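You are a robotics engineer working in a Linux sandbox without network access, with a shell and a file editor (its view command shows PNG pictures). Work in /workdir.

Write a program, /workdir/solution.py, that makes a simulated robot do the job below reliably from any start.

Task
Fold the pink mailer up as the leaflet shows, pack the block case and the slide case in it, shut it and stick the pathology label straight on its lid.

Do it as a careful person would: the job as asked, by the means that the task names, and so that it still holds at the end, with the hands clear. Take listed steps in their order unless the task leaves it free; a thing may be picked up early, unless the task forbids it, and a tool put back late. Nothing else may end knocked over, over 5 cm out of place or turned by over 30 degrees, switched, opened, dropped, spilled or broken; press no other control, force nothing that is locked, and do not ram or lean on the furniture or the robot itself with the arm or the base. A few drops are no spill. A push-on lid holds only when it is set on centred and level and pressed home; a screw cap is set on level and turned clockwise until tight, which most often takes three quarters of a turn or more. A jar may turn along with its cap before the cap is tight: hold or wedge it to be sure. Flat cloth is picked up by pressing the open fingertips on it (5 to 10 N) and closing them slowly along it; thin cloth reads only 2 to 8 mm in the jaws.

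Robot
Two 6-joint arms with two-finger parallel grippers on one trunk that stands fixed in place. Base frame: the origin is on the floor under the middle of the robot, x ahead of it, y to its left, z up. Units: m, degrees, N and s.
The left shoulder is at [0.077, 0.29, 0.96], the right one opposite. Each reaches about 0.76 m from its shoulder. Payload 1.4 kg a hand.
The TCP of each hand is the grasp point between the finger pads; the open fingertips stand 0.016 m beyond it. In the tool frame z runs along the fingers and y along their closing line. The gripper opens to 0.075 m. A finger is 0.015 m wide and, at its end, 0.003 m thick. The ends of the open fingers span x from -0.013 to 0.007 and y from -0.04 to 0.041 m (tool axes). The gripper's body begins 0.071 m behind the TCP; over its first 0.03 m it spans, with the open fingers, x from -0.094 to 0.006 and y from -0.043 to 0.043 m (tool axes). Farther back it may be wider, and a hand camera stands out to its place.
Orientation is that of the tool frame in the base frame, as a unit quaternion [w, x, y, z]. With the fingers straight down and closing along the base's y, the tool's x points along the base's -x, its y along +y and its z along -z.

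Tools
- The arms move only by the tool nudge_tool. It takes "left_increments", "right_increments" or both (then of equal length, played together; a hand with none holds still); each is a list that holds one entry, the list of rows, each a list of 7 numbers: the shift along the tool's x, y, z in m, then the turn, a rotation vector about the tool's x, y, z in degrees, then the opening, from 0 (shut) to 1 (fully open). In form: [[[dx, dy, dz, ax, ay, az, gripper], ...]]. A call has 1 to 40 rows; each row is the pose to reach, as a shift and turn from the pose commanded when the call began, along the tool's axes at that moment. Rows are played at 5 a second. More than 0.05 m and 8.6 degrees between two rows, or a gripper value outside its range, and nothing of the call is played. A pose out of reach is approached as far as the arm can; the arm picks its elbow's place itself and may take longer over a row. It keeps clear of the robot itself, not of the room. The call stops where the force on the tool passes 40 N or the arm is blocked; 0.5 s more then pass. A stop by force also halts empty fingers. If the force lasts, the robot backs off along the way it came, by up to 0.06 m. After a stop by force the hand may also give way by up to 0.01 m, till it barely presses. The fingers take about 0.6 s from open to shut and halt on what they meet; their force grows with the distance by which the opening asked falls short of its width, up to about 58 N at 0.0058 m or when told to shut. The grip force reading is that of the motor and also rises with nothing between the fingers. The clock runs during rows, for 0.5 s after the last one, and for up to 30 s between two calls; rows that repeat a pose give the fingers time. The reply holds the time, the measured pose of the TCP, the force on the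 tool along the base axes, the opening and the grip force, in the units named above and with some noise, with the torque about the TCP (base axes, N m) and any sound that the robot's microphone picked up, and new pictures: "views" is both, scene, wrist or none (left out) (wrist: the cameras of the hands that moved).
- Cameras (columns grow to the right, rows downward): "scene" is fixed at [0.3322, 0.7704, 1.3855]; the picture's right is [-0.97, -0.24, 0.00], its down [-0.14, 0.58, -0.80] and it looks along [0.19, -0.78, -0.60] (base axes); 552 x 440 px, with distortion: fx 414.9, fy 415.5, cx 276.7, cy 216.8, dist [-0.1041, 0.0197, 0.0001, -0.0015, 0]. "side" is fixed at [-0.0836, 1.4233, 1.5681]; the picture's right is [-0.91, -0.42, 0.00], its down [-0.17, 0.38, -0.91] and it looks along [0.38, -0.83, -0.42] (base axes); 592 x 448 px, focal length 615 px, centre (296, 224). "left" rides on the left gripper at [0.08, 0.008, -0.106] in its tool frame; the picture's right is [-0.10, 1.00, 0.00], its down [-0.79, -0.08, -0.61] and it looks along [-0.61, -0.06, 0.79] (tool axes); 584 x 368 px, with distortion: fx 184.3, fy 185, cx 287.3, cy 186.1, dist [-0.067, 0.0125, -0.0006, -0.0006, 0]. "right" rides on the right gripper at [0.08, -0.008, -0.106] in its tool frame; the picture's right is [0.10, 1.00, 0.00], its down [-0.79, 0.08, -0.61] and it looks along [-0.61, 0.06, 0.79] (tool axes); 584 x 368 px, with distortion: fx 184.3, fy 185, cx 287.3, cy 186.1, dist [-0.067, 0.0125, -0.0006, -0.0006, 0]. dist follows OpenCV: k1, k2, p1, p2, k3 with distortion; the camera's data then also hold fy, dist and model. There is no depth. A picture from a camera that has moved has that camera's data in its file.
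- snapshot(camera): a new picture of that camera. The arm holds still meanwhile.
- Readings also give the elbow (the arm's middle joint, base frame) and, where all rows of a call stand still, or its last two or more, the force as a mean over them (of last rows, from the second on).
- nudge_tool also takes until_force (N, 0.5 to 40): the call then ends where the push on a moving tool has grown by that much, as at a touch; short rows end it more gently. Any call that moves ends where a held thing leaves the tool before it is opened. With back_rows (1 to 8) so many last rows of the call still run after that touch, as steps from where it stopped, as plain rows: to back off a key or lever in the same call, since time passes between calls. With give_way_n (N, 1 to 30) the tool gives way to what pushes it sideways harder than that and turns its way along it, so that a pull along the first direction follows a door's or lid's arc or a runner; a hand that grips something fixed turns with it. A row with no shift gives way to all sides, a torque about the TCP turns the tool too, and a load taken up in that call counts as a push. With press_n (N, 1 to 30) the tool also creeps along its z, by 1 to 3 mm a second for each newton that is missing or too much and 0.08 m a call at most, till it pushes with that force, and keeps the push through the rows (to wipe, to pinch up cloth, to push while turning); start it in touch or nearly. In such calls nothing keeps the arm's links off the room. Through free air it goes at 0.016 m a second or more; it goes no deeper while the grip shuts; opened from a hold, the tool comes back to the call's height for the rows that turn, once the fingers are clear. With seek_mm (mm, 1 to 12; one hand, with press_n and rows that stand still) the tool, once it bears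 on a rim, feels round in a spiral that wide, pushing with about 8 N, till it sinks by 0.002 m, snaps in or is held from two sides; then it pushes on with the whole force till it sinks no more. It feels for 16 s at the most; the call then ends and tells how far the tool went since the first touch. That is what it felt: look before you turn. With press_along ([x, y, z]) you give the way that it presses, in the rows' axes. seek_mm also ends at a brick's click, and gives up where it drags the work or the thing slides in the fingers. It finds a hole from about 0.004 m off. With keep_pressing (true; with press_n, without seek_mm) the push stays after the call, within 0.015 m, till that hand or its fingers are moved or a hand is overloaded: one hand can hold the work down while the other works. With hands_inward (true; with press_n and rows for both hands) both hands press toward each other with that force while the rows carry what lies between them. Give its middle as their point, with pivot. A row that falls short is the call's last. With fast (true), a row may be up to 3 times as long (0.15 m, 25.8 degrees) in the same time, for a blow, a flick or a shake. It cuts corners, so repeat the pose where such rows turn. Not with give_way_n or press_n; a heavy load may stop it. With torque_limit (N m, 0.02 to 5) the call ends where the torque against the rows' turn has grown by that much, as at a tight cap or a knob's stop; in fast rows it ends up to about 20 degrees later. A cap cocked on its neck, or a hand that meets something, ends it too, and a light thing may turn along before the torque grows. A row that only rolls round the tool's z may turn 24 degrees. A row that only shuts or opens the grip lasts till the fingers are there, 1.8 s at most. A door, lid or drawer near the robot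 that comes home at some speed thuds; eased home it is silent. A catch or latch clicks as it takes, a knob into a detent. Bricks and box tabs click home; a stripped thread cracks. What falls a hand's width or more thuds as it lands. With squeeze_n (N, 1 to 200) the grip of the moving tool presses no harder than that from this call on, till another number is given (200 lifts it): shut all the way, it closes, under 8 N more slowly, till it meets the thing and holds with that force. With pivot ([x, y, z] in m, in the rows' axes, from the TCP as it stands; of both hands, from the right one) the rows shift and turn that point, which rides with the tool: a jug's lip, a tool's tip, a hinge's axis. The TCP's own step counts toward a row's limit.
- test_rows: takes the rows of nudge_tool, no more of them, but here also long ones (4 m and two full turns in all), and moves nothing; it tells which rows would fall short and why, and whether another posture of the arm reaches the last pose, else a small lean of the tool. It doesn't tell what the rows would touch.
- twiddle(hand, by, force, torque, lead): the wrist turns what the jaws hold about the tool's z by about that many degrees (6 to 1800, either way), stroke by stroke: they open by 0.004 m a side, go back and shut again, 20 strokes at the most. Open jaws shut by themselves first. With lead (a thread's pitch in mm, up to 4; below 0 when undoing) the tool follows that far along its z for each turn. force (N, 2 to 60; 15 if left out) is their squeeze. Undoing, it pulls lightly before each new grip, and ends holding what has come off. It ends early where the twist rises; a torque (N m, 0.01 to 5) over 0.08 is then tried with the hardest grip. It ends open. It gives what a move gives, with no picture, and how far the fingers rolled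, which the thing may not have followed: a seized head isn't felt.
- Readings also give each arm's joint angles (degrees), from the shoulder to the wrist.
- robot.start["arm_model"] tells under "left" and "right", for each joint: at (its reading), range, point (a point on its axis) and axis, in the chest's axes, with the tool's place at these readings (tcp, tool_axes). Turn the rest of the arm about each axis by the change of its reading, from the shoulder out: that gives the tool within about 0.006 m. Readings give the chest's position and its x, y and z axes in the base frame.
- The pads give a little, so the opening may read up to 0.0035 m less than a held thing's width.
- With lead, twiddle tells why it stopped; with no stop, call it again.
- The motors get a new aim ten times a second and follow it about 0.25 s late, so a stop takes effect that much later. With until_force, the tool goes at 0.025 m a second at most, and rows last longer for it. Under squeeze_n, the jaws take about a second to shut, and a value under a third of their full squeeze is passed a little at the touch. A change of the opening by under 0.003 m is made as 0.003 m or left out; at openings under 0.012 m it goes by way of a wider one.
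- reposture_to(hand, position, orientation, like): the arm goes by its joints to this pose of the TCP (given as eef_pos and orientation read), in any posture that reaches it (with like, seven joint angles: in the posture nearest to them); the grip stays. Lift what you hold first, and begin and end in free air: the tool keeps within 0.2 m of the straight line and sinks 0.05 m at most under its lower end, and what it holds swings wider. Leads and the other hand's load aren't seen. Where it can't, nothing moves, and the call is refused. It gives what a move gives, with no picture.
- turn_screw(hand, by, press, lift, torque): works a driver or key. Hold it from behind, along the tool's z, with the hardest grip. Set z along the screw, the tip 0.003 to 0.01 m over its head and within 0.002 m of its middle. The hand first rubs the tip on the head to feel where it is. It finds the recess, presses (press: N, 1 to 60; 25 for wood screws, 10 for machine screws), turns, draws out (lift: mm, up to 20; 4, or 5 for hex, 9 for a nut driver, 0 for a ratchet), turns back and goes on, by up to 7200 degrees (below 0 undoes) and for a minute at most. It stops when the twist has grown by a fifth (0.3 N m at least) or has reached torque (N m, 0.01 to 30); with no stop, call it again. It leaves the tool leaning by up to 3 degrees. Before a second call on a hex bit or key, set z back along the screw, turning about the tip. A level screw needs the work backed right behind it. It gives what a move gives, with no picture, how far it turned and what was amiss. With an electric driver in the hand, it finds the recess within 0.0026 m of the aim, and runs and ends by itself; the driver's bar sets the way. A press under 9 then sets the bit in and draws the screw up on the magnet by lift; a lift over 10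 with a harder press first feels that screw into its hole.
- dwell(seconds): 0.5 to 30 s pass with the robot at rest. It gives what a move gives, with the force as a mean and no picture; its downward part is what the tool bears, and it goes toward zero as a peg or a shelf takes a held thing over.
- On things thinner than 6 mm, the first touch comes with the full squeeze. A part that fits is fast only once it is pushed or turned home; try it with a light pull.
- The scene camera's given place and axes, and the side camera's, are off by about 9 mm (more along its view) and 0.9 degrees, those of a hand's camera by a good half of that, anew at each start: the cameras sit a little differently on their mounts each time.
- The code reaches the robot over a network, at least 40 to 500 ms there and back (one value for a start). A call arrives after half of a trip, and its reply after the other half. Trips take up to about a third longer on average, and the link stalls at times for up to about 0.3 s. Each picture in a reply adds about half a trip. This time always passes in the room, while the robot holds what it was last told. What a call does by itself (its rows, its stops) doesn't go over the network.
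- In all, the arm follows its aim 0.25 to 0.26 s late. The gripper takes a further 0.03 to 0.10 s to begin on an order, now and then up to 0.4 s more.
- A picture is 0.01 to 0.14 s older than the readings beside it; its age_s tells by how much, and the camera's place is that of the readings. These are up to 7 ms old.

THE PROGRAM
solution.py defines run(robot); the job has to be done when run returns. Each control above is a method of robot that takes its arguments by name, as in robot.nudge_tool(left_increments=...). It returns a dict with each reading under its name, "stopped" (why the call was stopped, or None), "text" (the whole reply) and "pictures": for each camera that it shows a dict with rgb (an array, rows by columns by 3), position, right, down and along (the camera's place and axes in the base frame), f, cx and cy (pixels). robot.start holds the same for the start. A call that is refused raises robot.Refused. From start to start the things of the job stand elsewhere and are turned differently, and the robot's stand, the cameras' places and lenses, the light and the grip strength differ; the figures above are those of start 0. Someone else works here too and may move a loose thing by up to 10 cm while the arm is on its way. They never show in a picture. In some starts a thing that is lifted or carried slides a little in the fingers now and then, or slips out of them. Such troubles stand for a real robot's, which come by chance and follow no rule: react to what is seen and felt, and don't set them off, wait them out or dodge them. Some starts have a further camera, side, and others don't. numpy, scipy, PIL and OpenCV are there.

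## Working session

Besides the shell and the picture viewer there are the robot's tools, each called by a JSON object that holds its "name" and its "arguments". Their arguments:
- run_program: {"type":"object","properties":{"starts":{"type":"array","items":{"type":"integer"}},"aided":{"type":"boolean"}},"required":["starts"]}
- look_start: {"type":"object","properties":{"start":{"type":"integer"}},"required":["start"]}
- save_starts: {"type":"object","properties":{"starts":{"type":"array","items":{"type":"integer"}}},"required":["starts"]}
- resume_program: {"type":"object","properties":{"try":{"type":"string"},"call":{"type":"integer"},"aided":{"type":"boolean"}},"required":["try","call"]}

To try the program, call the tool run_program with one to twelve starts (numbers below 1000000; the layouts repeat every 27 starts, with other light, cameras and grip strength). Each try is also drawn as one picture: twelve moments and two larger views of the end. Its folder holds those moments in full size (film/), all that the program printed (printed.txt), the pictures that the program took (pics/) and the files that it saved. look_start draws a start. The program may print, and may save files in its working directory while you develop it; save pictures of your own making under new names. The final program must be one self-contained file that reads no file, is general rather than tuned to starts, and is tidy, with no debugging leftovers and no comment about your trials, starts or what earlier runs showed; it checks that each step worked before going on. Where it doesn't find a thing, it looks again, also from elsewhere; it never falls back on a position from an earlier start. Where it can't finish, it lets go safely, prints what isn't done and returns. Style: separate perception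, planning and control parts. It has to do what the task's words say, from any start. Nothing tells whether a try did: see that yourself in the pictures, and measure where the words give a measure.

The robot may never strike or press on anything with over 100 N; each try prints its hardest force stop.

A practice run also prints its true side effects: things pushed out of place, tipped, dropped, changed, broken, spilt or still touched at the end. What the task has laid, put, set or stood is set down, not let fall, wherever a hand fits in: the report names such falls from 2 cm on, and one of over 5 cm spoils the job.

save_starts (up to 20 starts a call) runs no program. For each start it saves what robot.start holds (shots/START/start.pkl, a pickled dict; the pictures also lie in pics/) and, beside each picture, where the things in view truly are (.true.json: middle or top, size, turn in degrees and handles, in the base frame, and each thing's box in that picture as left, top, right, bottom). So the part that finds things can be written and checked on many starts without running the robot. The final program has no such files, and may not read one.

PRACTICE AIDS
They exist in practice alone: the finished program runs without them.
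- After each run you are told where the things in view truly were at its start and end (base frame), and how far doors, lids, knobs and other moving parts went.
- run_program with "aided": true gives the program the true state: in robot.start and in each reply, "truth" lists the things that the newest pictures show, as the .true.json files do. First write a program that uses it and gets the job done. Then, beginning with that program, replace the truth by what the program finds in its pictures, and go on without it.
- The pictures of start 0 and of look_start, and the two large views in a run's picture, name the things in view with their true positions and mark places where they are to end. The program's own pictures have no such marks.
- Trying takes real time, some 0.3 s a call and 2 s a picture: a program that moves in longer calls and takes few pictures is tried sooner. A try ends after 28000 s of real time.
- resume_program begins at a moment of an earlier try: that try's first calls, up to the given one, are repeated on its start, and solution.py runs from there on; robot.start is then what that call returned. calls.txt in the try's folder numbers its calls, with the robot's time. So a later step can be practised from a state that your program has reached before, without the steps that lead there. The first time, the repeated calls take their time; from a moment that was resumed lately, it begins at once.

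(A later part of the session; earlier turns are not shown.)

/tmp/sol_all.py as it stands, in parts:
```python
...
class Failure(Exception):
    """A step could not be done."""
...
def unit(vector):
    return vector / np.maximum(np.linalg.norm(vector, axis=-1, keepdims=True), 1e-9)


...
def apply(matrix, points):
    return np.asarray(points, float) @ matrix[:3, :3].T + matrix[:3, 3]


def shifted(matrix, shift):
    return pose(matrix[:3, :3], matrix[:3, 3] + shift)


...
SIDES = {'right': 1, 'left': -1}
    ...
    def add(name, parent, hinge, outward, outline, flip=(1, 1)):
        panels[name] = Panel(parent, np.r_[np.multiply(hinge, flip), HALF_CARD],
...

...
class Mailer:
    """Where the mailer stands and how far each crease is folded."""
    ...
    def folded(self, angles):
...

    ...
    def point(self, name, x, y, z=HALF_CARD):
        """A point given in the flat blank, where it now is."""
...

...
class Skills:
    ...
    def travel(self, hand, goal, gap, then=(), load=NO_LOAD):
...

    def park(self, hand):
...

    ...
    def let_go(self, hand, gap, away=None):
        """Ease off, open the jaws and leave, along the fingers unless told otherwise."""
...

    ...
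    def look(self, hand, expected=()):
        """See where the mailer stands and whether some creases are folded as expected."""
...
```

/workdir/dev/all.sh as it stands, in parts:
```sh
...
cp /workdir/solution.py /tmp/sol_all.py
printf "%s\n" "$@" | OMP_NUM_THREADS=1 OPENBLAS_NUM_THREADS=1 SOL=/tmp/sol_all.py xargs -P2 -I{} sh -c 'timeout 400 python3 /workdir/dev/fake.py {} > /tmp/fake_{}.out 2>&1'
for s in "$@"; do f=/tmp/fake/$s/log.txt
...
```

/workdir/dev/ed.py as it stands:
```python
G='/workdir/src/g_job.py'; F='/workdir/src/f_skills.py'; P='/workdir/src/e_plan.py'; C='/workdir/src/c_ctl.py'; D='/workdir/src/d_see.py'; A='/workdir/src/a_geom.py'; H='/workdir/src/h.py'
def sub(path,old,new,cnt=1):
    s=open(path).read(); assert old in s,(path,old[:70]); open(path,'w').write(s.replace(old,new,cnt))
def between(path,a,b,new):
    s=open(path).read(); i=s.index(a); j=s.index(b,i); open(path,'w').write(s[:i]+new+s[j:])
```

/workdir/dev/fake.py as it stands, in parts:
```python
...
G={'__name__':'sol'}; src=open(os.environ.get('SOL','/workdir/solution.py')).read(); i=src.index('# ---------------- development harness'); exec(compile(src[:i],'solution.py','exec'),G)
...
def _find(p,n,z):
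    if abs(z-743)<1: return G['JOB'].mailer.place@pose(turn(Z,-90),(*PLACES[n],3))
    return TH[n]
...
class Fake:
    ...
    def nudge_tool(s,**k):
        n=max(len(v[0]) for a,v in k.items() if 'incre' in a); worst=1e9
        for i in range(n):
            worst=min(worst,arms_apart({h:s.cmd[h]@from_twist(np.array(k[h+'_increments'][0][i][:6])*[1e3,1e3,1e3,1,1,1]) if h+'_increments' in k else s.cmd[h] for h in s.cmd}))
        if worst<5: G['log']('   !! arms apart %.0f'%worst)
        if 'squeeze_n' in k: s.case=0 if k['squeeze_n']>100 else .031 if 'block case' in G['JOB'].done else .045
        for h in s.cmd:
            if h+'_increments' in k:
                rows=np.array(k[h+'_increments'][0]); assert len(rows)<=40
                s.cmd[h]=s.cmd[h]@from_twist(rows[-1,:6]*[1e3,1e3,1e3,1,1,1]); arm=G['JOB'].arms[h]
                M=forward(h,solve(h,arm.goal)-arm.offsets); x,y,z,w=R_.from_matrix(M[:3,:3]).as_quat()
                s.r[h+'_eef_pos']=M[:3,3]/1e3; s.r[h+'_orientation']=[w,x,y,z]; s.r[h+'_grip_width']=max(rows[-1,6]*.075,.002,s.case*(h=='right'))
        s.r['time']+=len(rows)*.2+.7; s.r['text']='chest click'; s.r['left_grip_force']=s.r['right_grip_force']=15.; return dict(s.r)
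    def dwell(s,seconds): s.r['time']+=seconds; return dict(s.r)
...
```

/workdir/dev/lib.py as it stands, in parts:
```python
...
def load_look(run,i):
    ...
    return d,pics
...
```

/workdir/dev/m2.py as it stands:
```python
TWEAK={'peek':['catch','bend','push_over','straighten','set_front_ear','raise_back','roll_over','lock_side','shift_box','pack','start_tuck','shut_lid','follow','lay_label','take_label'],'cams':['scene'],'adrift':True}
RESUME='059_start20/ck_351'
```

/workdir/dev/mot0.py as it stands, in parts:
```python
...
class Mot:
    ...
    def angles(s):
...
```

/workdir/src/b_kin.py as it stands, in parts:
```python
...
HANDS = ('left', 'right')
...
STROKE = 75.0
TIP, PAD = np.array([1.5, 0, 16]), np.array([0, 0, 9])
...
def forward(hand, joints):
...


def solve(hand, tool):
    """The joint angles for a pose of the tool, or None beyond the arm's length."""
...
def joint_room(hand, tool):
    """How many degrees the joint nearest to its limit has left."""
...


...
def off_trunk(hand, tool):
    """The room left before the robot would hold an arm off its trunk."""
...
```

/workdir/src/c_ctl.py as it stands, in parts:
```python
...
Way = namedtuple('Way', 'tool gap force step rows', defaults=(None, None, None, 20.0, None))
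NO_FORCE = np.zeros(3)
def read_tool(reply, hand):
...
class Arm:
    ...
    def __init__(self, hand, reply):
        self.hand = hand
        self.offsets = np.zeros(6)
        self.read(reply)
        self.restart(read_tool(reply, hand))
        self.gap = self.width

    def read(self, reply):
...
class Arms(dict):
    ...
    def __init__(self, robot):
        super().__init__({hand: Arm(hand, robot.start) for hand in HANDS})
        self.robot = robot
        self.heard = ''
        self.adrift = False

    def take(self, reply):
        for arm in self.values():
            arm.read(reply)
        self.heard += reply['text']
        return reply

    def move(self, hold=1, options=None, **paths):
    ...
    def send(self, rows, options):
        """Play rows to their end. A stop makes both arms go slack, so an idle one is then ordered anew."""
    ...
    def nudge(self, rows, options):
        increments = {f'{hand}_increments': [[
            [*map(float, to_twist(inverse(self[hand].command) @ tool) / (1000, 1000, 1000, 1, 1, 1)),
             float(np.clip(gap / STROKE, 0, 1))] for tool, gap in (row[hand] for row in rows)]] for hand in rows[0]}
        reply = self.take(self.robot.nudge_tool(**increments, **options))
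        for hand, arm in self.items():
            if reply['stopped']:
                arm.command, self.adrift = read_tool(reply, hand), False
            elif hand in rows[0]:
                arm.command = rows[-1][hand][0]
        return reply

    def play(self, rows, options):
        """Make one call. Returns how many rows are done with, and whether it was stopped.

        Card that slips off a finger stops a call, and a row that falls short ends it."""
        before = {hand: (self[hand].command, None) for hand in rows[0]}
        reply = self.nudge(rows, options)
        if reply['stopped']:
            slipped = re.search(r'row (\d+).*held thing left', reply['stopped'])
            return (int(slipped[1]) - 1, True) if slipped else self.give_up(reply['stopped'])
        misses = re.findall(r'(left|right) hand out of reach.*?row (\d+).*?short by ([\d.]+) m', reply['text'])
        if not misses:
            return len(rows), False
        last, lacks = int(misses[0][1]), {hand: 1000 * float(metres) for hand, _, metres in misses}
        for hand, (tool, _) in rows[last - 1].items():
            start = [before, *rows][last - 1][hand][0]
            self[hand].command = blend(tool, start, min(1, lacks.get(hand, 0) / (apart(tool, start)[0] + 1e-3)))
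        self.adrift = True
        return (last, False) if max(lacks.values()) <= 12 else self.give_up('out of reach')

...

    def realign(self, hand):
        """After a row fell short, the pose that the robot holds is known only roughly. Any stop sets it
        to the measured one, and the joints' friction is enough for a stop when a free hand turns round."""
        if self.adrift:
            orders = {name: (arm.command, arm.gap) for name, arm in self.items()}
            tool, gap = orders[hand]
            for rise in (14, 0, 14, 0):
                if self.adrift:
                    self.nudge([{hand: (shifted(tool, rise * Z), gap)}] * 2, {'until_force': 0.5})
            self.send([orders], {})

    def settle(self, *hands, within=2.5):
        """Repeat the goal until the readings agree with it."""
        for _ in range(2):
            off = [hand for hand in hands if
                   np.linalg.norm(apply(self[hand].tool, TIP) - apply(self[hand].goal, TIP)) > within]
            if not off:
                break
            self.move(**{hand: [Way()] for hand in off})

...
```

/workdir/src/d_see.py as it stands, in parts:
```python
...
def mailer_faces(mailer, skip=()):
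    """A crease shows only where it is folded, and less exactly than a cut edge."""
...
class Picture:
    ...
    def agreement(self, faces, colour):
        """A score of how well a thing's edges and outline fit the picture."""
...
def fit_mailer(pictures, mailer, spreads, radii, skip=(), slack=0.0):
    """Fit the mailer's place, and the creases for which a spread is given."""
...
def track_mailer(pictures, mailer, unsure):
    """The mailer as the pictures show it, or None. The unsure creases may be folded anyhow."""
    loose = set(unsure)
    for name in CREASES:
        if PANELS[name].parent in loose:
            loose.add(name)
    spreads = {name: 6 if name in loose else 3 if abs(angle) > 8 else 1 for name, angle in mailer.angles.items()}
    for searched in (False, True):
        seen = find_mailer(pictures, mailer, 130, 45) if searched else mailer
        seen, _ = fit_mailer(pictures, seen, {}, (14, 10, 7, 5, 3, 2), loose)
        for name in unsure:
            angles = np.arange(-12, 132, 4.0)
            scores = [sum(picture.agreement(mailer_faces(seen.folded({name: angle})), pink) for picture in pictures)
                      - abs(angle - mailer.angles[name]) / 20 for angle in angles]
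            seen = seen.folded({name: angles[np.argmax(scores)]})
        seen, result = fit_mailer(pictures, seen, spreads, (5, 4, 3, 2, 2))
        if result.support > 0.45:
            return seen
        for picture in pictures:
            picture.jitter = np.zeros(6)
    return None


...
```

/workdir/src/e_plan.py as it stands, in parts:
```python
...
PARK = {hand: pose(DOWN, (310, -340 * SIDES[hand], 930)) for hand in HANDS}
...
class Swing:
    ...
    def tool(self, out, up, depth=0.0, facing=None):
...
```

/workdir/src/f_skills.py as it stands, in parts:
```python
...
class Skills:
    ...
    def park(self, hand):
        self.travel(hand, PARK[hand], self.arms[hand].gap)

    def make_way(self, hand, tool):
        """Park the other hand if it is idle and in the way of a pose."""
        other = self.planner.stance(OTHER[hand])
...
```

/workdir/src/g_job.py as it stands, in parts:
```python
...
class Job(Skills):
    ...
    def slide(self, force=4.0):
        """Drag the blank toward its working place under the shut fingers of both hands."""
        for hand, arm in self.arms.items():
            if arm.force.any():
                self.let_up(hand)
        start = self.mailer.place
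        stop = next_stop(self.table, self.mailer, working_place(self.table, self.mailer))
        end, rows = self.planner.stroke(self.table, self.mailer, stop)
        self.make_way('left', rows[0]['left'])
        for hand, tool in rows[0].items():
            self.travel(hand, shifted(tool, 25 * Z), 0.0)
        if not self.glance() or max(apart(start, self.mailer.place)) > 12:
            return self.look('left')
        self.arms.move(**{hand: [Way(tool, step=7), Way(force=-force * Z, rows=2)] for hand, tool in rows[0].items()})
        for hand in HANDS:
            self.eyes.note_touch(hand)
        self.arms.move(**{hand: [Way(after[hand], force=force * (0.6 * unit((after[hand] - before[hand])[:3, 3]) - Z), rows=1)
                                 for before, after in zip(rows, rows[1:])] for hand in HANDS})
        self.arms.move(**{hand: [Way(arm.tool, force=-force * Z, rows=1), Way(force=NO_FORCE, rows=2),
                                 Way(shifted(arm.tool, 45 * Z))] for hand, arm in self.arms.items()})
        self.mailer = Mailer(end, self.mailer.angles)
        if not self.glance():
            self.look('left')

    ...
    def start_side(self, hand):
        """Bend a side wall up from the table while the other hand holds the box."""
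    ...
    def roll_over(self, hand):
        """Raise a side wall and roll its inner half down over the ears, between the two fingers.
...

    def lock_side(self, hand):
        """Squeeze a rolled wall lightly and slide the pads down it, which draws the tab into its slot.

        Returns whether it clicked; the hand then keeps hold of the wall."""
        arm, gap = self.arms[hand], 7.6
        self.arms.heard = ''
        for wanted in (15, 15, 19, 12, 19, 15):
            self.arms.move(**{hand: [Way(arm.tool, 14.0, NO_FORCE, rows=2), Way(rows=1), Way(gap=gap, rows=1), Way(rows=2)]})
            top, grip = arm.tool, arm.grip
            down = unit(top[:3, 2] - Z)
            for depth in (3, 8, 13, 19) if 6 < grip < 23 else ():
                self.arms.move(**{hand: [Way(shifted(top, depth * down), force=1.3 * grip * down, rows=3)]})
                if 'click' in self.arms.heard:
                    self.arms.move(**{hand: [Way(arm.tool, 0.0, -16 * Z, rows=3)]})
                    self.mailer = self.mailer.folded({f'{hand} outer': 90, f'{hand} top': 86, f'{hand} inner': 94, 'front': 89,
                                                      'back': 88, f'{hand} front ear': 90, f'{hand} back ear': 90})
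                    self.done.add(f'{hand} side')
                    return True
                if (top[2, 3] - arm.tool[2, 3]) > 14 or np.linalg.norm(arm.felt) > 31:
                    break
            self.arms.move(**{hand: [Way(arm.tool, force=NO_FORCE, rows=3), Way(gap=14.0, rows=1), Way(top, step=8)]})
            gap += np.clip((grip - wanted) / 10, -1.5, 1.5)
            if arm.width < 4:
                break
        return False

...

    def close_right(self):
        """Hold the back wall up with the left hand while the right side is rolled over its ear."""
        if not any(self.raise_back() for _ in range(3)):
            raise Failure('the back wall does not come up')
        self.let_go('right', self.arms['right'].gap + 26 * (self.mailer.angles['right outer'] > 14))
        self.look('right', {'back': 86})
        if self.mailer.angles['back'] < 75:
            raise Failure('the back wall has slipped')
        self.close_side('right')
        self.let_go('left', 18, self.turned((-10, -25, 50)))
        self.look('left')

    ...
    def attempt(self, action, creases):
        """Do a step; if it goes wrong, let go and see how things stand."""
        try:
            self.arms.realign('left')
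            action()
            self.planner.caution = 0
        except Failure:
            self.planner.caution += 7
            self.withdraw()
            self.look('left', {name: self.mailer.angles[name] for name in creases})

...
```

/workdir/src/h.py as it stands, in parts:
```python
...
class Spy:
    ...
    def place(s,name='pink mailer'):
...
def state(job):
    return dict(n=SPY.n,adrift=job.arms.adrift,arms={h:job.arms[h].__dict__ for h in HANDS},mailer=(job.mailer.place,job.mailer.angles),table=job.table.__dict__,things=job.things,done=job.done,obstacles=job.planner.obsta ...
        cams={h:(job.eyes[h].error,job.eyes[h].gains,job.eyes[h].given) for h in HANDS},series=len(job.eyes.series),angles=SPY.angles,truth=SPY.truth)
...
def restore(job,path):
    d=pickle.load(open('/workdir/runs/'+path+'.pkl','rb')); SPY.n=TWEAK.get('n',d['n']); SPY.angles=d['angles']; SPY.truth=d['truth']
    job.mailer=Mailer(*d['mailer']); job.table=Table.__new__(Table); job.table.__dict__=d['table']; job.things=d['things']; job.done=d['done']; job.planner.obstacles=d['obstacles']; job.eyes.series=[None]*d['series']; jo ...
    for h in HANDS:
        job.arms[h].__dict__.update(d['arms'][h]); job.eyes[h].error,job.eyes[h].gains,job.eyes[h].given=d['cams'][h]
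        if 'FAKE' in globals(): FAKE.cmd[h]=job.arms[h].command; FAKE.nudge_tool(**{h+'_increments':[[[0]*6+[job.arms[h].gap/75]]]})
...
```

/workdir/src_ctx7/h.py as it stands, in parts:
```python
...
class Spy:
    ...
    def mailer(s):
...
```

```bash
cd /workdir; sed -i "s/if abs(z-743)<1: return/if abs(z-3-G['JOB'].mailer.place[2,3])<1: return/" dev/fake.py; timeout 300 python3 dev/fake.py 20; grep "^==\|FAIL\|Error\|!! arms" /tmp/fake/20/log.txt | head -30
```

```text
== making the left wall | call 351 0s
== packing the block case | call 383 55s
== packing the slide case | call 405 92s
== folding the tuck flap | call 427 127s
== folding the right wing | call 448 167s
== folding the left wing | call 473 198s
== shutting the lid | call 505 249s
== sticking the label on | call 551 303s
== end call 593 375s M(389 33 1|-87 t0) RBE=90?
```

{"name": "run_program", "arguments": {"starts": [20], "aided": true}}

```text
start 20: the program ran to its end; ended at 81 s after 30 calls; force stops 0; side effects: none; picture: runs/062_start20/film.png
truly, at the start (base frame, m): pink mailer middle [0.389, 0.033, 0.741], turned -87.0 degrees; block case middle [0.563, -0.236, 0.758], turned -87.0 degrees; pink mailer inside top [0.393, 0.034, 0.743], turned -87.0 degrees; slide case middle [0.491, -0.24, 0.757], turned -87.0 degrees; pathology label middle [0.664, -0.231, 0.823], turned -87.0 degrees; pink mailer front wall middle [0.306, 0.029, 0.741], turned to 0.0 degrees (shut 90.0, open 0.0); pink mailer left front ear middle [0.303, 0.132, 0.741], turned to -0.0 degrees (shut 90.0, open 0.0); pink mailer right front ear middle [0.312, -0.073, 0.741], turned to -0.0 degrees (shut 90.0, open 0.0); pink mailer left outer wall middle [0.384, 0.148, 0.741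], turned to -0.0 degrees (shut 90.0, open 0.0); pink mailer right outer wall middle [0.395, -0.081, 0.741], turned to -0.0 degrees (shut 90.0, open 0.0); pink mailer right inner wall middle [0.398, -0.15, 0.741], turned to -0.0 degrees (shut 90.0, open 0.0); pink mailer left wall top middle [0.382, 0.183, 0.741], turned to -0.0 degrees (shut 90.0, open 0.0); pink mailer right wall top middle [0.396, -0.116, 0.741], turned to -0.0 degrees (shut 90.0, open 0.0); pink mailer back wall middle [0.472, 0.037, 0.741], turned to -0.0 degrees (shut 90.0, open 0.0); pink mailer left inner wall middle [0.38, 0.217, 0.741], turned to -0.0 degrees (shut 90.0, open 0.0); pink mailer left back ear middle [0.466, 0.14, 0.741], turned to 0.0 degrees (shut 90.0, open 0.0)
truly, at the end (base frame, m): pink mailer middle [0.432, 0.055, 0.742], turned -98.0 degrees; block case middle [0.563, -0.236, 0.758], turned -87.0 degrees; pink mailer inside top [0.436, 0.055, 0.743], turned -98.0 degrees; slide case middle [0.491, -0.24, 0.757], turned -87.0 degrees; pathology label middle [0.664, -0.231, 0.823], turned -87.0 degrees; pink mailer left inner wall middle [0.457, 0.237, 0.742], turned to 0.3 degrees (shut 90.0, open 0.0); pink mailer left front ear middle [0.365, 0.168, 0.742], turned to 0.0 degrees (shut 90.0, open 0.0); pink mailer left wall top middle [0.453, 0.204, 0.742], turned to 0.1 degrees (shut 90.0, open 0.0); pink mailer left outer wall middle [0.448, 0.169, 0.742], turned to -0.0 degrees (shut 90.0, open 0.0); pink mailer right inner wall middle [0.406, -0.127, 0.742], turned to -0.1 degrees (shut 90.0, open 0.0); pink mailer right wall top middle [0.411, -0.093, 0.742], turned to 0.1 degrees (shut 90.0, open 0.0); pink mailer front wall middle [0.35, 0.067, 0.742], turned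 to 0.0 degrees (shut 90.0, open 0.0); pink mailer left back ear middle [0.527, 0.146, 0.742], turned to 0.0 degrees (shut 90.0, open 0.0); pink mailer right outer wall middle [0.416, -0.059, 0.742], turned to -0.0 degrees (shut 90.0, open 0.0); pink mailer right front ear middle [0.337, -0.035, 0.742], turned to 0.1 degrees (shut 90.0, open 0.0); dispatch board middle [0.613, -0.233, 0.744], turned -87.0 degrees
truly, parts that move: pink mailer front wall turns from 90 (shut) to 0 (open) degrees: 0 at the start, 0 to 0 on the way, 0 at the end; pink mailer left front ear turns from 90 (shut) to 0 (open) degrees: -0 at the start, -0 to -0 on the way, 0 at the end; pink mailer right front ear turns from 90 (shut) to 0 (open) degrees: -0 at the start, -0 to 0.1 on the way, 0.1 at the end; pink mailer left outer wall turns from 90 (shut) to 0 (open) degrees: -0 at the start, -0.3 to -0 on the way, -0 at the end; pink mailer right outer wall turns from 90 (shut) to 0 (open) degrees: -0 at the start, -0 to 0.1 on the way, -0 at the end; pink mailer right inner wall turns from 90 (shut) to 0 (open) degrees: -0 at the start, -0.1 to -0 on the way, -0.1 at the end; pink mailer left wall top turns from 90 (shut) to 0 (open) degrees: -0 at the start, -0 to 0.1 on the way, 0.1 at the end; pink mailer right wall top turns from 90 (shut) to 0 (open) degrees: -0 at the start, -0 to 0.1 on the way, 0.1 at the end
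Stopped: the mailer is not to be seen. Not done: making the left wall, packing the block case, packing the slide case, folding the tuck flap, folding the right wing, folding the left wing, shutting the lid, sticking the label on.
```

{"name": "resume_program", "arguments": {"try": "059_start20", "call": 351, "aided": true}}

```text
start 20: the program ran to its end; ended at 1890 s after 599 calls; force stops 0; side effects: none; picture: runs/063_start20/film.png
truly, at the start (base frame, m): pink mailer middle [0.389, 0.033, 0.741], turned -87.0 degrees; block case middle [0.563, -0.236, 0.758], turned -87.0 degrees; pink mailer inside top [0.393, 0.034, 0.743], turned -87.0 degrees; slide case middle [0.491, -0.24, 0.757], turned -87.0 degrees; pathology label middle [0.664, -0.231, 0.823], turned -87.0 degrees; pink mailer front wall middle [0.306, 0.029, 0.741], turned to 0.0 degrees (shut 90.0, open 0.0); pink mailer left front ear middle [0.303, 0.132, 0.741], turned to -0.0 degrees (shut 90.0, open 0.0); pink mailer right front ear middle [0.312, -0.073, 0.741], turned to -0.0 degrees (shut 90.0, open 0.0); pink mailer left outer wall middle [0.384, 0.148, 0.741], turned to -0.0 degrees (shut 90.0, open 0.0); pink mailer right outer wall middle [0.395, -0.081, 0.741], turned to -0.0 degrees (shut 90.0, open 0.0); pink mailer right inner wall middle [0.398, -0.15, 0.741], turned to -0.0 degrees (shut 90.0, open 0.0); pink mailer left wall top middle [0.382, 0.183, 0.741], turned to -0.0 degrees (shut 90.0, open 0.0); pink mailer right wall top middle [0.396, -0.116, 0.741], turned to -0.0 degrees (shut 90.0, open 0.0); pink mailer back wall middle [0.472, 0.037, 0.741], turned to -0.0 degrees (shut 90.0, open 0.0); pink mailer left inner wall middle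 [0.38, 0.217, 0.741], turned to -0.0 degrees (shut 90.0, open 0.0); pink mailer left back ear middle [0.466, 0.14, 0.741], turned to 0.0 degrees (shut 90.0, open 0.0)
truly, at the end (base frame, m): pink mailer middle [0.405, 0.033, 0.741], turned -85.0 degrees; block case middle [0.564, -0.236, 0.758], turned -87.0 degrees; pink mailer inside top [0.409, 0.034, 0.743], turned -85.0 degrees; slide case middle [0.492, -0.24, 0.757], turned -87.0 degrees; pathology label middle [0.664, -0.231, 0.823], turned -87.0 degrees; pink mailer left lid wing middle [0.45, 0.132, 0.854], turned to -1.1 degrees (shut 90.0, open 0.0); pink mailer left wall top middle [0.398, 0.113, 0.805], turned to 85.9 degrees (shut 90.0, open 0.0); pink mailer left front ear middle [0.37, 0.111, 0.771], turned to 89.5 degrees (shut 90.0, open 0.0); pink mailer left outer wall middle [0.398, 0.117, 0.773], turned to 89.6 degrees (shut 90.0, open 0.0); pink mailer left inner wall middle [0.399, 0.11, 0.774], turned to 93.5 degrees (shut 90.0, open 0.0); pink mailer left back ear middle [0.427, 0.115, 0.772], turned to 89.6 degrees (shut 90.0, open 0.0); pink mailer right lid wing middle [0.464, -0.057, 0.854], turned to 0.2 degrees (shut 90.0, open 0.0); pink mailer tuck flap middle [0.458, 0.038, 0.932], turned to 0.1 degrees (shut 90.0, open 0.0); pink mailer right wall top middle [0.411, -0.047, 0.805], turned to 84.4 degrees (shut 90.0, open 0.0); pink mailer right front ear middle [0.383, -0.049, 0.771], turned to 89.5 degrees (shut 90.0, open 0.0); pink mailer lid middle [0.457, 0.038, 0.854], turned to -0.6 degrees (shut 90.0, open 0.0)
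truly, parts that move: pink mailer front wall turns from 90 (shut) to 0 (open) degrees: 0 at the start, 0 to 146.2 on the way, 90.4 at the end; pink mailer left front ear turns from 90 (shut) to 0 (open) degrees: -0 at the start, -27.7 to 158.5 on the way, 89.5 at the end; pink mailer right front ear turns from 90 (shut) to 0 (open) degrees: -0 at the start, -27.1 to 162 on the way, 89.5 at the end; pink mailer left outer wall turns from 90 (shut) to 0 (open) degrees: -0 at the start, -0 to 90.5 on the way, 89.6 at the end; pink mailer right outer wall turns from 90 (shut) to 0 (open) degrees: -0 at the start, -0.5 to 90.6 on the way, 89.6 at the end; pink mailer right inner wall turns from 90 (shut) to 0 (open) degrees: -0 at the start, -0 to 101.6 on the way, 94.9 at the end; pink mailer left wall top turns from 90 (shut) to 0 (open) degrees: -0 at the start, -0.4 to 98.5 on the way, 85.9 at the end; pink mailer right wall top turns from 90 (shut) to 0 (open) degrees: -0 at the start, -0.1 to 98 on the way, 84.4 at the end
Stopped: making the left wall did not work. Not done: making the left wall, packing the block case, packing the slide case, folding the tuck flap, folding the right wing, folding the left wing, shutting the lid, sticking the label on.
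```

```bash
cd /workdir; head -90 runs/063_start20/log.txt | cut -c1-220; grep "^==\|FAIL\|>>" runs/063_start20/log.txt | cut -c1-150 | tail -30
```

```text
== making the left wall | call 351 661s
   >> 352 stopped in row 1 (left hand): the force on the tool changed by as much as was asked; the commanded pose now lies on the row's line, as far along as the tool got
   choose 20 start_side<close_side<close_left 1 [] [108. 163.  20.  50. 177.  40.  68. 365. 360. 372. 352.]
   355 travel<catch L[-198 -13 4] e[2.0 -3.5 0.1] F[-0 1 8] w42.0 || M(408 45|-89 t0) F=88 B=86 RFE=90 RBE=90 RO=90 RT=82 RI=99
   357 catch<start_side L[-194 -14 5] e[0.2 -4.0 0.5] F[-7 -1 10] w42.5 || 
   359 catch<start_side L[-126 -12 105] e[15.9 -1.5 -6.8] F[-0 -0 -1] w42.0 || LFE=93 LBE=78
   360 rise<start_side L[-196 -8 86] e[4.0 1.7 -2.9] F[0 0 1] w42.0
   361 travel<visit L[-170 -113 122] e[-1.3 -2.3 -3.2] F[-0 1 0] w42.0
 SEE#0 0.69 2s [407.3 46.7 -88.9] moved[-0.4 -1.9 0.0]-0.1 F=89 B=85 Tk=-3 RFE=90 RBE=90 RO=92 RT=86 RI=94 LFE=91 LBE=75
   true M(408 45 1|-89 t0) F=88 B=87 RFE=90 RBE=90 RO=90 RT=82 RI=99 LFE=93 LBE=78 | err [-1.7 -0.7 -1.2]0.1  LBE=-3 RT=4 RI=-5
   choose 20 start_side<close_side<close_left 1 [] [109. 162.  20.  50. 177.  40.  68. 365. 360. 372. 352.]
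   365 travel<catch L[-199 -16 4] e[1.1 -6.3 0.0] F[-0 -2 9] w42.0 || 
   367 catch<start_side L[-196 -16 4] e[-1.8 -6.4 0.2] F[-6 -2 8] w42.5 || 
   369 catch<start_side L[-138 -16 103] e[3.7 -6.1 -8.6] F[-2 -0 0] w42.3 || LT=24 LI=14
   370 rise<start_side L[-199 -5 85] e[1.3 4.5 -3.6] F[0 0 -1] w42.0
   371 travel<visit L[-168 -113 123] e[0.2 -2.6 -2.8] F[0 2 0] w42.0
 SEE#1 0.70 3s [407.3 46.8 -89.1] moved[-0.1 -0.0 0.0]-0.2 F=89 B=86 Tk=-3 RFE=90 RBE=90 RO=92 RT=85 RI=94 LFE=92 LBE=76 LO=11 LT=11 LI=3
   true M(408 45 1|-90 t0) F=88 B=87 RFE=90 RBE=90 RO=90 RT=82 RI=99 LFE=93 LBE=78? LT=10? | err [-1.8 -0.7 -1.2]0.9  RT=4 RI=-5
   choose 5 roll_over<close_side<close_left 5 [26] [172.  77.  20.   5.  90.   9.  22. 275. 271. 282. 262.]
   375 travel<roll_over L[-214 -6 16] e[-3.6 -8.0 -6.4] F[-2 0 0] w10.0 || LO=12 LT=10 LI=1
   377 roll_over<close_side L[-83 -8 91] e[-0.6 -6.5 -7.2] F[-3 -1 1] w62.5 || LBE=92 LO=90 LT=33 LI=12
   379 roll_over<close_side L[-64 -8 49] e[-2.4 -6.6 -7.8] F[-1 -1 2] w52.7 || LT=98
   381 roll_over<close_side L[-72 -7 28] e[-6.4 -6.2 -5.8] F[2 0 3] w31.0 || LI=54
   >> 382 heard: click
   >> 382 stopped in row 6 (left hand): the held thing left the tool; the commanded pose is now the measured one
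   384 roll_over<close_side L[-82 -5 19] e[-3.8 -4.2 -3.2] F[3 -0 2] w9.5 || LFE=90 LT=83 LI=98
   386 lock_side<close_side L[-81 -6 18] e[1.4 -0.4 -1.2] F[0 -1 6] w9.2 g9 || 
   388 lock_side<close_side L[-81 -6 15] e[-0.1 -0.8 0.3] F[0 -3 14] w9.5 g10 || 
   390 lock_side<close_side L[-81 -4 9] e[-0.4 -0.3 -1.3] F[1 -4 13] w9.5 g9 || 
   392 lock_side<close_side L[-81 -3 4] e[-0.3 0.0 -0.9] F[-0 -5 14] w9.2 g9 || 
   394 lock_side<close_side L[-81 -3 4] e[-0.2 -1.0 4.2] F[-2 -8 19] w9.2 g9 || 
   396 lock_side<close_side L[-80 -5 16] e[0.4 0.3 -2.3] F[1 1 -1] w14.3 || LI=95
   398 lock_side<close_side L[-79 -5 15] e[1.0 0.0 -0.6] F[-0 1 2] w9.0 g13 || 
   400 lock_side<close_side L[-82 -5 11] e[-2.2 -0.4 -1.5] F[-1 -5 20] w9.5 g15 || LT=85
   402 lock_side<close_side L[-82 -3 6] e[-2.5 0.1 -1.4] F[-1 -5 18] w9.5 g14 || 
   404 lock_side<close_side L[-82 -3 4] e[-2.3 -0.4 1.4] F[-1 -8 22] w9.2 g13 || 
   406 lock_side<close_side L[-82 -3 3] e[-2.2 -1.8 6.5] F[-2 -9 26] w9.2 g13 || 
   408 lock_side<close_side L[-80 -5 13] e[-0.9 -0.1 -1.8] F[1 1 -1] w14.3 || 
   410 lock_side<close_side L[-80 -6 13] e[0.4 -0.6 -0.6] F[-0 1 -0] w9.0 g14 || 
   412 lock_side<close_side L[-83 -6 9] e[-2.7 -0.2 -0.4] F[0 -5 20] w9.0 g18 || 
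   414 lock_side<close_side L[-82 -5 8] e[-2.4 -1.0 3.2] F[0 -7 24] w9.0 g19 || LT=89 LI=91
   416 lock_side<close_side L[-82 -4 5] e[-2.4 -1.1 4.7] F[-1 -9 25] w9.2 g19 || 
   418 lock_side<close_side L[-82 -4 2] e[-2.3 -2.5 8.2] F[-2 -10 30] w9.0 g18 || LT=94 LI=86
   420 lock_side<close_side L[-81 -7 10] e[-1.4 -0.9 -2.7] F[1 2 -2] w14.0 R[81 -5 27] e[-2.1 -4.2 -1.6] F[0 2 14] w9.0 g32 || 
   422 lock_side<close_side L[-80 -7 9] e[1.2 -0.4 -0.9] F[-0 1 1] w9.0 g20 || 
   424 lock_side<close_side L[-83 -8 4] e[-3.2 -1.5 -1.7] F[-0 -6 27] w9.2 g21 || 
   426 lock_side<close_side L[-84 -8 1] e[-3.5 -2.2 0.0] F[-1 -8 27] w9.0 g20 R[81 -5 25] e[-2.8 -4.8 -2.9] F[-1 1 12] w8.8 g50 || 
   428 lock_side<close_side L[-84 -8 -1] e[-3.9 -3.7 2.8] F[-2 -11 32] w9.0 g21 || 
   430 lock_side<close_side L[-81 -10 8] e[-0.8 -2.8 -1.3] F[1 1 -1] w14.0 || 
   432 lock_side<close_side L[-81 -11 8] e[0.1 -1.0 0.1] F[0 -1 -0] w9.0 g16 || 
   434 lock_side<close_side L[-83 -11 4] e[-2.2 -0.6 -1.3] F[1 -5 22] w9.2 g16 || 
   436 lock_side<close_side L[-83 -11 3] e[-2.0 -1.2 2.9] F[-1 -8 27] w9.0 g15 || 
   438 lock_side<close_side L[-84 -12 0] e[-2.7 -3.5 5.2] F[-3 -10 29] w9.0 g15 || 
   440 lock_side<close_side L[-84 -12 -1] e[-2.9 -4.8 9.8] F[-2 -11 33] w9.0 g15 || 
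   442 lock_side<close_side L[-82 -12 7] e[-1.6 -0.5 -1.2] F[1 2 -1] w14.3 || 
   444 lock_side<close_side L[-82 -11 6] e[0.1 0.4 -0.4] F[2 1 0] w9.0 g14 || 
   446 lock_side<close_side L[-83 -12 4] e[-0.8 -1.5 0.4] F[-1 -5 22] w9.0 g14 || 
   448 lock_side<close_side L[-83 -12 3] e[-0.8 -2.2 4.8] F[-2 -10 27] w9.0 g15 || 
   450 lock_side<close_side L[-84 -13 1] e[-1.5 -4.2 7.2] F[-2 -11 29] w9.0 g14 || 
   452 lock_side<close_side L[-83 -12 6] e[-0.6 -0.4 0.0] F[1 1 -1] w14.0 || 
   453 let_go<close_side L[-84 -27 47] e[-1.9 3.1 0.1] F[1 1 0] w75.0
   454 travel<visit L[-166 -111 157] e[-1.1 -0.5 1.7] F[0 2 1] w75.0
 SEE#2 0.66 4s [408.7 49.8 -89.9] moved[-3.0 1.5 0.0]-0.8 F=87 B=89 Tk=-3 RFE=91 RBE=90 RO=90 RT=86 RI=94 LFE=93 LBE=76 LO=90 LT=133 LI=26
   true M(407 46 2|-90 t0) F=90 B=90 RFE=90 RBE=90 RO=90 RT=84 RI=97 LFE=89? LBE=90? LO=90? LT=93 LI=86 | err [-3.8 1.7 -1.2]0.1 !! LT=40 LI=-61 RI=-3
   choose 20 start_side<close_side<close_left 1 [] [106. 165.  20.  50. 177.  40.  56. 367. 362. 374. 354.]
   458 travel<catch L[-204 -16 4] e[-3.1 -6.1 -0.1] F[-0 -1 6] w42.0 || B=90
   460 catch<start_side L[-201 -16 4] e[-6.3 -6.0 -0.3] F[-5 -0 7] w42.5 || 
   462 catch<start_side L[-129 -9 106] e[12.7 1.0 -6.0] F[0 0 -1] w42.0 || 
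   463 rise<start_side L[-198 -5 90] e[2.0 4.6 0.9] F[-0 0 -0] w42.0
   464 travel<visit L[-169 -112 127] e[-2.6 0.2 0.9] F[1 1 0] w42.0
 SEE#3 0.51 2s [404.9 50.8 -90.0] moved[-1.1 -3.8 0.0]-0.1 F=91 B=89 Tk=-3 RFE=91 RBE=90 RO=90 RT=85 RI=94 LFE=94 LBE=76 LO=123 LT=8 LI=25
   true M(407 46 2|-89 t0) F=90 B=90 RFE=90 RBE=90 RO=90 RT=84 RI=97 LFE=89? LBE=90? LO=90? LT=93 LI=86 | err [-4.9 -2.0 -1.2]-1.0 !! LT=-85 LI=-61 RI=-3
   choose 5 roll_over<close_side<close_left 5 [30] [156.  69.  20.   5.  81.  11.  27. 279. 274. 286. 266.]
   468 travel<roll_over L[-49 -6 66] e[-13.7 -4.9 -7.8] F[-3 -1 1] w62.2 || 
   470 roll_over<close_side L[-76 -8 94] e[6.6 -6.8 -4.5] F[1 1 -0] w62.0 || 
   472 roll_over<close_side L[-73 -14 44] e[-11.8 -12.4 -13.4] F[-1 -1 0] w53.5 || 
   474 roll_over<close_side L[-84 -17 23] e[-18.4 -15.9 -11.2] F[-0 -1 1] w31.5 || 
   476 roll_over<close_side L[-81 -12 18] e[-2.1 -10.8 -5.0] F[4 -3 4] w10.0 g3 || 
   478 lock_side<close_side L[-77 -14 17] e[3.6 -1.8 -1.1] F[-0 -1 6] w9.0 g28 || LI=89
   480 lock_side<close_side L[-77 -16 16] e[-0.6 -1.7 -0.8] F[-0 0 2] w14.0 || LT=91
   482 lock_side<close_side L[-77 -16 14] e[0.7 -0.5 -1.4] F[-1 0 1] w9.5 g7 || 
   484 lock_side<close_side L[-79 -15 9] e[-2.0 0.2 -2.1] F[-1 -2 10] w9.5 g7 || 
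   486 lock_side<close_side L[-79 -14 6] e[-1.9 0.1 -0.5] F[0 -3 10] w9.5 g7 || 
   488 lock_side<close_side L[-79 -13 4] e[-1.9 0.0 2.7] F[-1 -5 14] w9.5 g7 || 
   490 lock_side<close_side L[-78 -13 4] e[-1.8 -1.2 8.0] F[-3 -10 21] w9.5 g6 || 
   492 lock_side<close_side L[-78 -16 13] e[-1.3 -0.4 -1.3] F[1 1 -1] w14.5 || 
   494 lock_side<close_side L[-77 -17 13] e[1.2 -0.3 0.1] F[0 0 1] w8.8 g30 || 
   496 lock_side<close_side L[-77 -17 13] e[0.2 -0.2 0.1] F[1 1 -1] w13.8 || 
   498 lock_side<close_side L[-77 -17 13] e[0.0 0.2 0.1] F[0 0 -0] w9.5 g5 || 
   500 lock_side<close_side L[-78 -16 13] e[-1.2 0.7 0.1] F[-0 1 -2] w14.5 || 
== making the left wall | call 351 661s
   >> 352 stopped in row 1 (left hand): the force on the tool changed by as much as was asked; the commanded pose now lies on the row's line, as far a
   >> 382 heard: click
   >> 382 stopped in row 6 (left hand): the held thing left the tool; the commanded pose is now the measured one
   >> 567 the left forearm leant on something, up to 10 N
   >> 569 the left forearm leant on something, up to 9 N
 FAILURE the left side wall does not lock close_side<close_left
== making the left wall | call 581 1021s
 FAILURE the left side wall does not lock close_side<close_left
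== making the left wall | call 693 1259s
 FAILURE the left side wall does not lock close_side<close_left
== making the left wall | call 777 1466s
 FAILURE the left side wall does not lock close_side<close_left
== making the left wall | call 861 1673s
 FAILURE the left side wall does not lock close_side<close_left
 FAILURE making the left wall did not work 
== end call 948 1890s M(405 33 1|-85 t0) F=90? B=90? RFE=90 RBE=90? RO=90? RT=84 RI=95? LFE=90 LBE=90 LO=90 LT=86 LI=94
```

```bash
cd /workdir; cat > /tmp/e.py <<'EOF'
exec(open('/workdir/dev/ed.py').read())
sub(C,"        self.heard = ''\n        self.adrift = False\n","        self.clicks = 0\n")
sub(C,"        self.heard += reply['text']\n","        self.clicks += 'click' in reply['text']\n")
sub(C,"        self.gap = self.width\n","        self.gap, self.adrift = self.width, False\n")
sub(C,"arm.command, self.adrift = read_tool(reply, hand), False","arm.command, arm.adrift = read_tool(reply, hand), False")
sub(C,"+ 1e-3)))\n        self.adrift = True\n","+ 1e-3)))\n            self[hand].adrift = True\n")
between(C,"    def realign(","    def settle(",'''    def realign(self, hand):
        """After a row fell short, the pose that the robot holds is known only roughly. It lies midway
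        between where the sticking joints come to rest from one side and from the other."""
        arm, rests = self[hand], []
        joints = solve(hand, arm.command)
        for side in (1, -1):
            self.send([{hand: (forward(hand, joints + side * off), arm.gap)} for off in (3, 3, 2.2, 1.5, 1, 0.5, 0, 0)], {})
            rests.append(arm.joints)
        arm.command, arm.adrift = forward(hand, np.mean(rests, 0)), False

''')
sub(F,"        self.travel(hand, PARK[hand], self.arms[hand].gap)\n","        self.travel(hand, PARK[hand], self.arms[hand].gap)\n        if self.arms[hand].adrift:\n            self.arms.realign(hand)\n")
sub(G,"            self.arms.realign('left')\n","            for hand, arm in self.arms.items():\n                if arm.adrift and not arm.force.any():\n                    self.park(hand)\n")
sub(H,"; job.arms.adrift=TWEAK.get('adrift',d.get('adrift',False))","")
sub(H,"adrift=job.arms.adrift,","")
sub(H,"        job.arms[h].__dict__.update(d['arms'][h]);","        job.arms[h].__dict__.update(d['arms'][h]); job.arms[h].__dict__.update(TWEAK.get(h,{}));")
between(G,"    def lock_side(","    def close_right(",'''    def lock_side(self, hand, clicks):
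        """Squeeze a rolled wall lightly and slide the pads down it, until its tab clicks into the slot."""
        arm, gap = self.arms[hand], 7.6
        top = arm.tool
        down = unit(top[:3, 2] - Z)
        for wanted in (15, 15, 19, 12, 19):
            if self.arms.clicks > clicks or arm.width < 4:
                break
            self.arms.move(**{hand: [Way(arm.tool, force=NO_FORCE, rows=2), Way(gap=14.0, rows=1), Way(top, step=8),
                                     Way(gap=gap, rows=1), Way(rows=2)]})
            grip = arm.grip
            for depth in (3, 8, 13, 19) if 6 < grip < 23 else ():
                if self.arms.clicks > clicks or top[2, 3] - arm.tool[2, 3] > 14 or np.linalg.norm(arm.felt) > 31:
                    break
                self.arms.move(**{hand: [Way(shifted(top, depth * down), force=1.3 * grip * down, rows=3)]})
            gap += np.clip((grip - wanted) / 10, -1.5, 1.5)

    def close_side(self, hand):
        """Make a side wall while the other hand holds the box. The hand then keeps hold of the wall."""
        creases, clicks = [f'{hand} {part}' for part in ('outer', 'top', 'inner')], self.arms.clicks
        for _ in range(7):
            if self.mailer.point(creases[2], 215 * SIDES[hand], 0)[2] - self.mailer.place[2, 3] < 18 and self.mailer.angles[creases[0]] < 45:
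                self.start_side(hand)
                continue
            if self.roll_over(hand):
                self.lock_side(hand, clicks)
            if self.arms.clicks > clicks:
                self.arms.move(**{hand: [Way(self.arms[hand].tool, 0.0, -16 * Z, rows=3)]})
                break
            self.let_go(hand, STROKE)
            self.look(hand, dict(zip(creases, (50, 50, 20))))
            if min(self.mailer.angles[name] for name in creases) > 80:
                break
        else:
            raise Failure(f'the {hand} side wall does not lock')
        self.done.add(f'{hand} side')
        self.mailer = self.mailer.folded({**dict(zip(creases, (90, 86, 94))), 'front': 89, 'back': 88,
                                          f'{hand} front ear': 90, f'{hand} back ear': 90})

''')
between(D,"        for name in unsure:\n            angles = np.arange","        seen, result = fit_mailer(pictures, seen, spreads",'''        for name in unsure:
            seen = max((seen.folded({name: angle}) for angle in np.arange(-12, 132, 4.0)), key=score)
        seen = max(seen, seen.folded(dict.fromkeys(unsure, 90)), key=score) if len(unsure) > 1 else seen
''')
sub(D,'''    loose = set(unsure)
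''','''    def score(guess):
        return (sum(picture.agreement(mailer_faces(guess), pink) for picture in pictures)
                - sum(abs(guess.angles[name] - mailer.angles[name]) for name in unsure) / 20)

    loose = set(unsure)
''')
sub('/workdir/dev/fake.py',"s.r['text']='chest click'","s.r['text']='chest click'*('lock_side' in G['caller']() or 'lock_side' in ''.join(f.name for f in G['traceback'].extract_stack()))")
EOF
python3 /tmp/e.py; cat > /tmp/t.py <<'EOF'
exec(open('/workdir/dev/lib.py').read())
d,p=load_look('063_start20',2); m=track_mailer(p,Mailer(d['place'],d['angles']),d['unsure']); print({k:round(v) for k,v in m.angles.items()})
EOF
python3 /tmp/t.py; python3 - <<'EOF'
exec(open('/workdir/dev/lib.py').read())
for h in HANDS:
    q=solve(h,PARK[h]); print(q,[(joint_room(h,forward(h,q+s*3)),off_trunk(h,forward(h,q+s*3)),apply(forward(h,q+s*3),TIP)) for s in (1,-1)])
EOF
sed -i "s/'adrift':True/'left':{'adrift':True}/" dev/m2.py; ./mk dev/m2.py; timeout 300 python3 dev/fake.py 20; grep "^==\|FAIL\|Error\|!! arms" /tmp/fake/20/log.txt | head -30
```

```text
{'front': 87, 'back': 89, 'lid': -1, 'tuck': -3, 'right front ear': 91, 'right back ear': 90, 'right outer': 90, 'right top': 86, 'right inner': 94, 'right wing': 1, 'left front ear': 93, 'left back ear': 76, 'left outer': 89, 'left top': 88, 'left inner': 99, 'left wing': -1}
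[ -7.7   6.5 109.1  64.4  90.   -7.7] [(np.float64(20.635756227306416), np.float64(114.73663248101367), array([276.9, 331.4, 897.3])), (np.float64(26.635756227306487), np.float64(141.3106611797051), array([338.2, 351.7, 937.3]))]
[ -7.7   6.5 109.1  64.4  90.   -7.7] [(np.float64(20.635756227306416), np.float64(114.73663248101367), array([ 276.9, -331.4,  897.3])), (np.float64(26.635756227306487), np.float64(141.3106611797051), array([ 338.2, -351.7,  937.3]))]
== making the left wall | call 351 0s
== packing the block case | call 378 56s
== packing the slide case | call 395 88s
== folding the tuck flap | call 412 117s
== folding the right wing | call 428 153s
== folding the left wing | call 448 178s
== shutting the lid | call 475 223s
== sticking the label on | call 516 272s
== end call 553 339s M(389 33 1|-87 t0) RBE=90?
```

{"name": "resume_program", "arguments": {"try": "059_start20", "call": 351, "aided": true}}

```text
start 20: the program ran to its end; ended at 1060 s after 211 calls; force stops 0; side effects: none; picture: runs/064_start20/film.png
truly, at the start (base frame, m): pink mailer middle [0.389, 0.033, 0.741], turned -87.0 degrees; block case middle [0.563, -0.236, 0.758], turned -87.0 degrees; pink mailer inside top [0.393, 0.034, 0.743], turned -87.0 degrees; slide case middle [0.491, -0.24, 0.757], turned -87.0 degrees; pathology label middle [0.664, -0.231, 0.823], turned -87.0 degrees; pink mailer front wall middle [0.306, 0.029, 0.741], turned to 0.0 degrees (shut 90.0, open 0.0); pink mailer left front ear middle [0.303, 0.132, 0.741], turned to -0.0 degrees (shut 90.0, open 0.0); pink mailer right front ear middle [0.312, -0.073, 0.741], turned to -0.0 degrees (shut 90.0, open 0.0); pink mailer left outer wall middle [0.384, 0.148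, 0.741], turned to -0.0 degrees (shut 90.0, open 0.0); pink mailer right outer wall middle [0.395, -0.081, 0.741], turned to -0.0 degrees (shut 90.0, open 0.0); pink mailer right inner wall middle [0.398, -0.15, 0.741], turned to -0.0 degrees (shut 90.0, open 0.0); pink mailer left wall top middle [0.382, 0.183, 0.741], turned to -0.0 degrees (shut 90.0, open 0.0); pink mailer right wall top middle [0.396, -0.116, 0.741], turned to -0.0 degrees (shut 90.0, open 0.0); pink mailer back wall middle [0.472, 0.037, 0.741], turned to -0.0 degrees (shut 90.0, open 0.0); pink mailer left inner wall middle [0.38, 0.217, 0.741], turned to -0.0 degrees (shut 90.0, open 0.0); pink mailer left back ear middle [0.466, 0.14, 0.741], turned to 0.0 degrees (shut 90.0, open 0.0)
truly, at the end (base frame, m): pink mailer middle [0.404, 0.045, 0.741], turned -88.0 degrees; block case middle [0.405, 0.016, 0.753], turned -178.0 degrees; slide case middle [0.399, 0.074, 0.752], turned -176.0 degrees; pathology label middle [0.664, -0.231, 0.823], turned -87.0 degrees; pink mailer left lid wing middle [0.455, 0.142, 0.854], turned to -1.4 degrees (shut 90.0, open 0.0); pink mailer left wall top middle [0.401, 0.125, 0.805], turned to 81.8 degrees (shut 90.0, open 0.0); pink mailer left front ear middle [0.372, 0.124, 0.772], turned to 89.4 degrees (shut 90.0, open 0.0); pink mailer left outer wall middle [0.401, 0.128, 0.773], turned to 89.6 degrees (shut 90.0, open 0.0); pink mailer left inner wall middle [0.401, 0.121, 0.775], turned to 97.5 degrees (shut 90.0, open 0.0); pink mailer left back ear middle [0.43, 0.126, 0.772], turned to 89.5 degrees (shut 90.0, open 0.0); pink mailer tuck flap middle [0.459, 0.047, 0.932], turned to 0.1 degrees (shut 90.0, open 0.0); pink mailer lid middle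 [0.458, 0.047, 0.854], turned to -0.8 degrees (shut 90.0, open 0.0); pink mailer right lid wing middle [0.461, -0.048, 0.854], turned to 0.2 degrees (shut 90.0, open 0.0); pink mailer front wall middle [0.352, 0.043, 0.773], turned to 89.2 degrees (shut 90.0, open 0.0); pink mailer right wall top middle [0.407, -0.035, 0.805], turned to 82.3 degrees (shut 90.0, open 0.0); pink mailer right outer wall middle [0.408, -0.039, 0.773], turned to 89.6 degrees (shut 90.0, open 0.0)
truly, parts that move: pink mailer front wall turns from 90 (shut) to 0 (open) degrees: 0 at the start, 0 to 89.2 on the way, 89.2 at the end; pink mailer left front ear turns from 90 (shut) to 0 (open) degrees: -0 at the start, -0 to 93.4 on the way, 89.4 at the end; pink mailer right front ear turns from 90 (shut) to 0 (open) degrees: -0 at the start, -0 to 89.8 on the way, 89.5 at the end; pink mailer left outer wall turns from 90 (shut) to 0 (open) degrees: -0 at the start, -0 to 90.4 on the way, 89.6 at the end; pink mailer right outer wall turns from 90 (shut) to 0 (open) degrees: -0 at the start, -0 to 90.3 on the way, 89.6 at the end; pink mailer right inner wall turns from 90 (shut) to 0 (open) degrees: -0 at the start, -0 to 98.8 on the way, 97 at the end; pink mailer left wall top turns from 90 (shut) to 0 (open) degrees: -0 at the start, -0.3 to 98.1 on the way, 81.8 at the end; pink mailer right wall top turns from 90 (shut) to 0 (open) degrees: -0 at the start, -0 to 82.3 on the way, 82.3 at the end
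Stopped: packing the slide case did not work. Not done: packing the slide case, folding the tuck flap, folding the right wing, folding the left wing, shutting the lid, sticking the label on.
```

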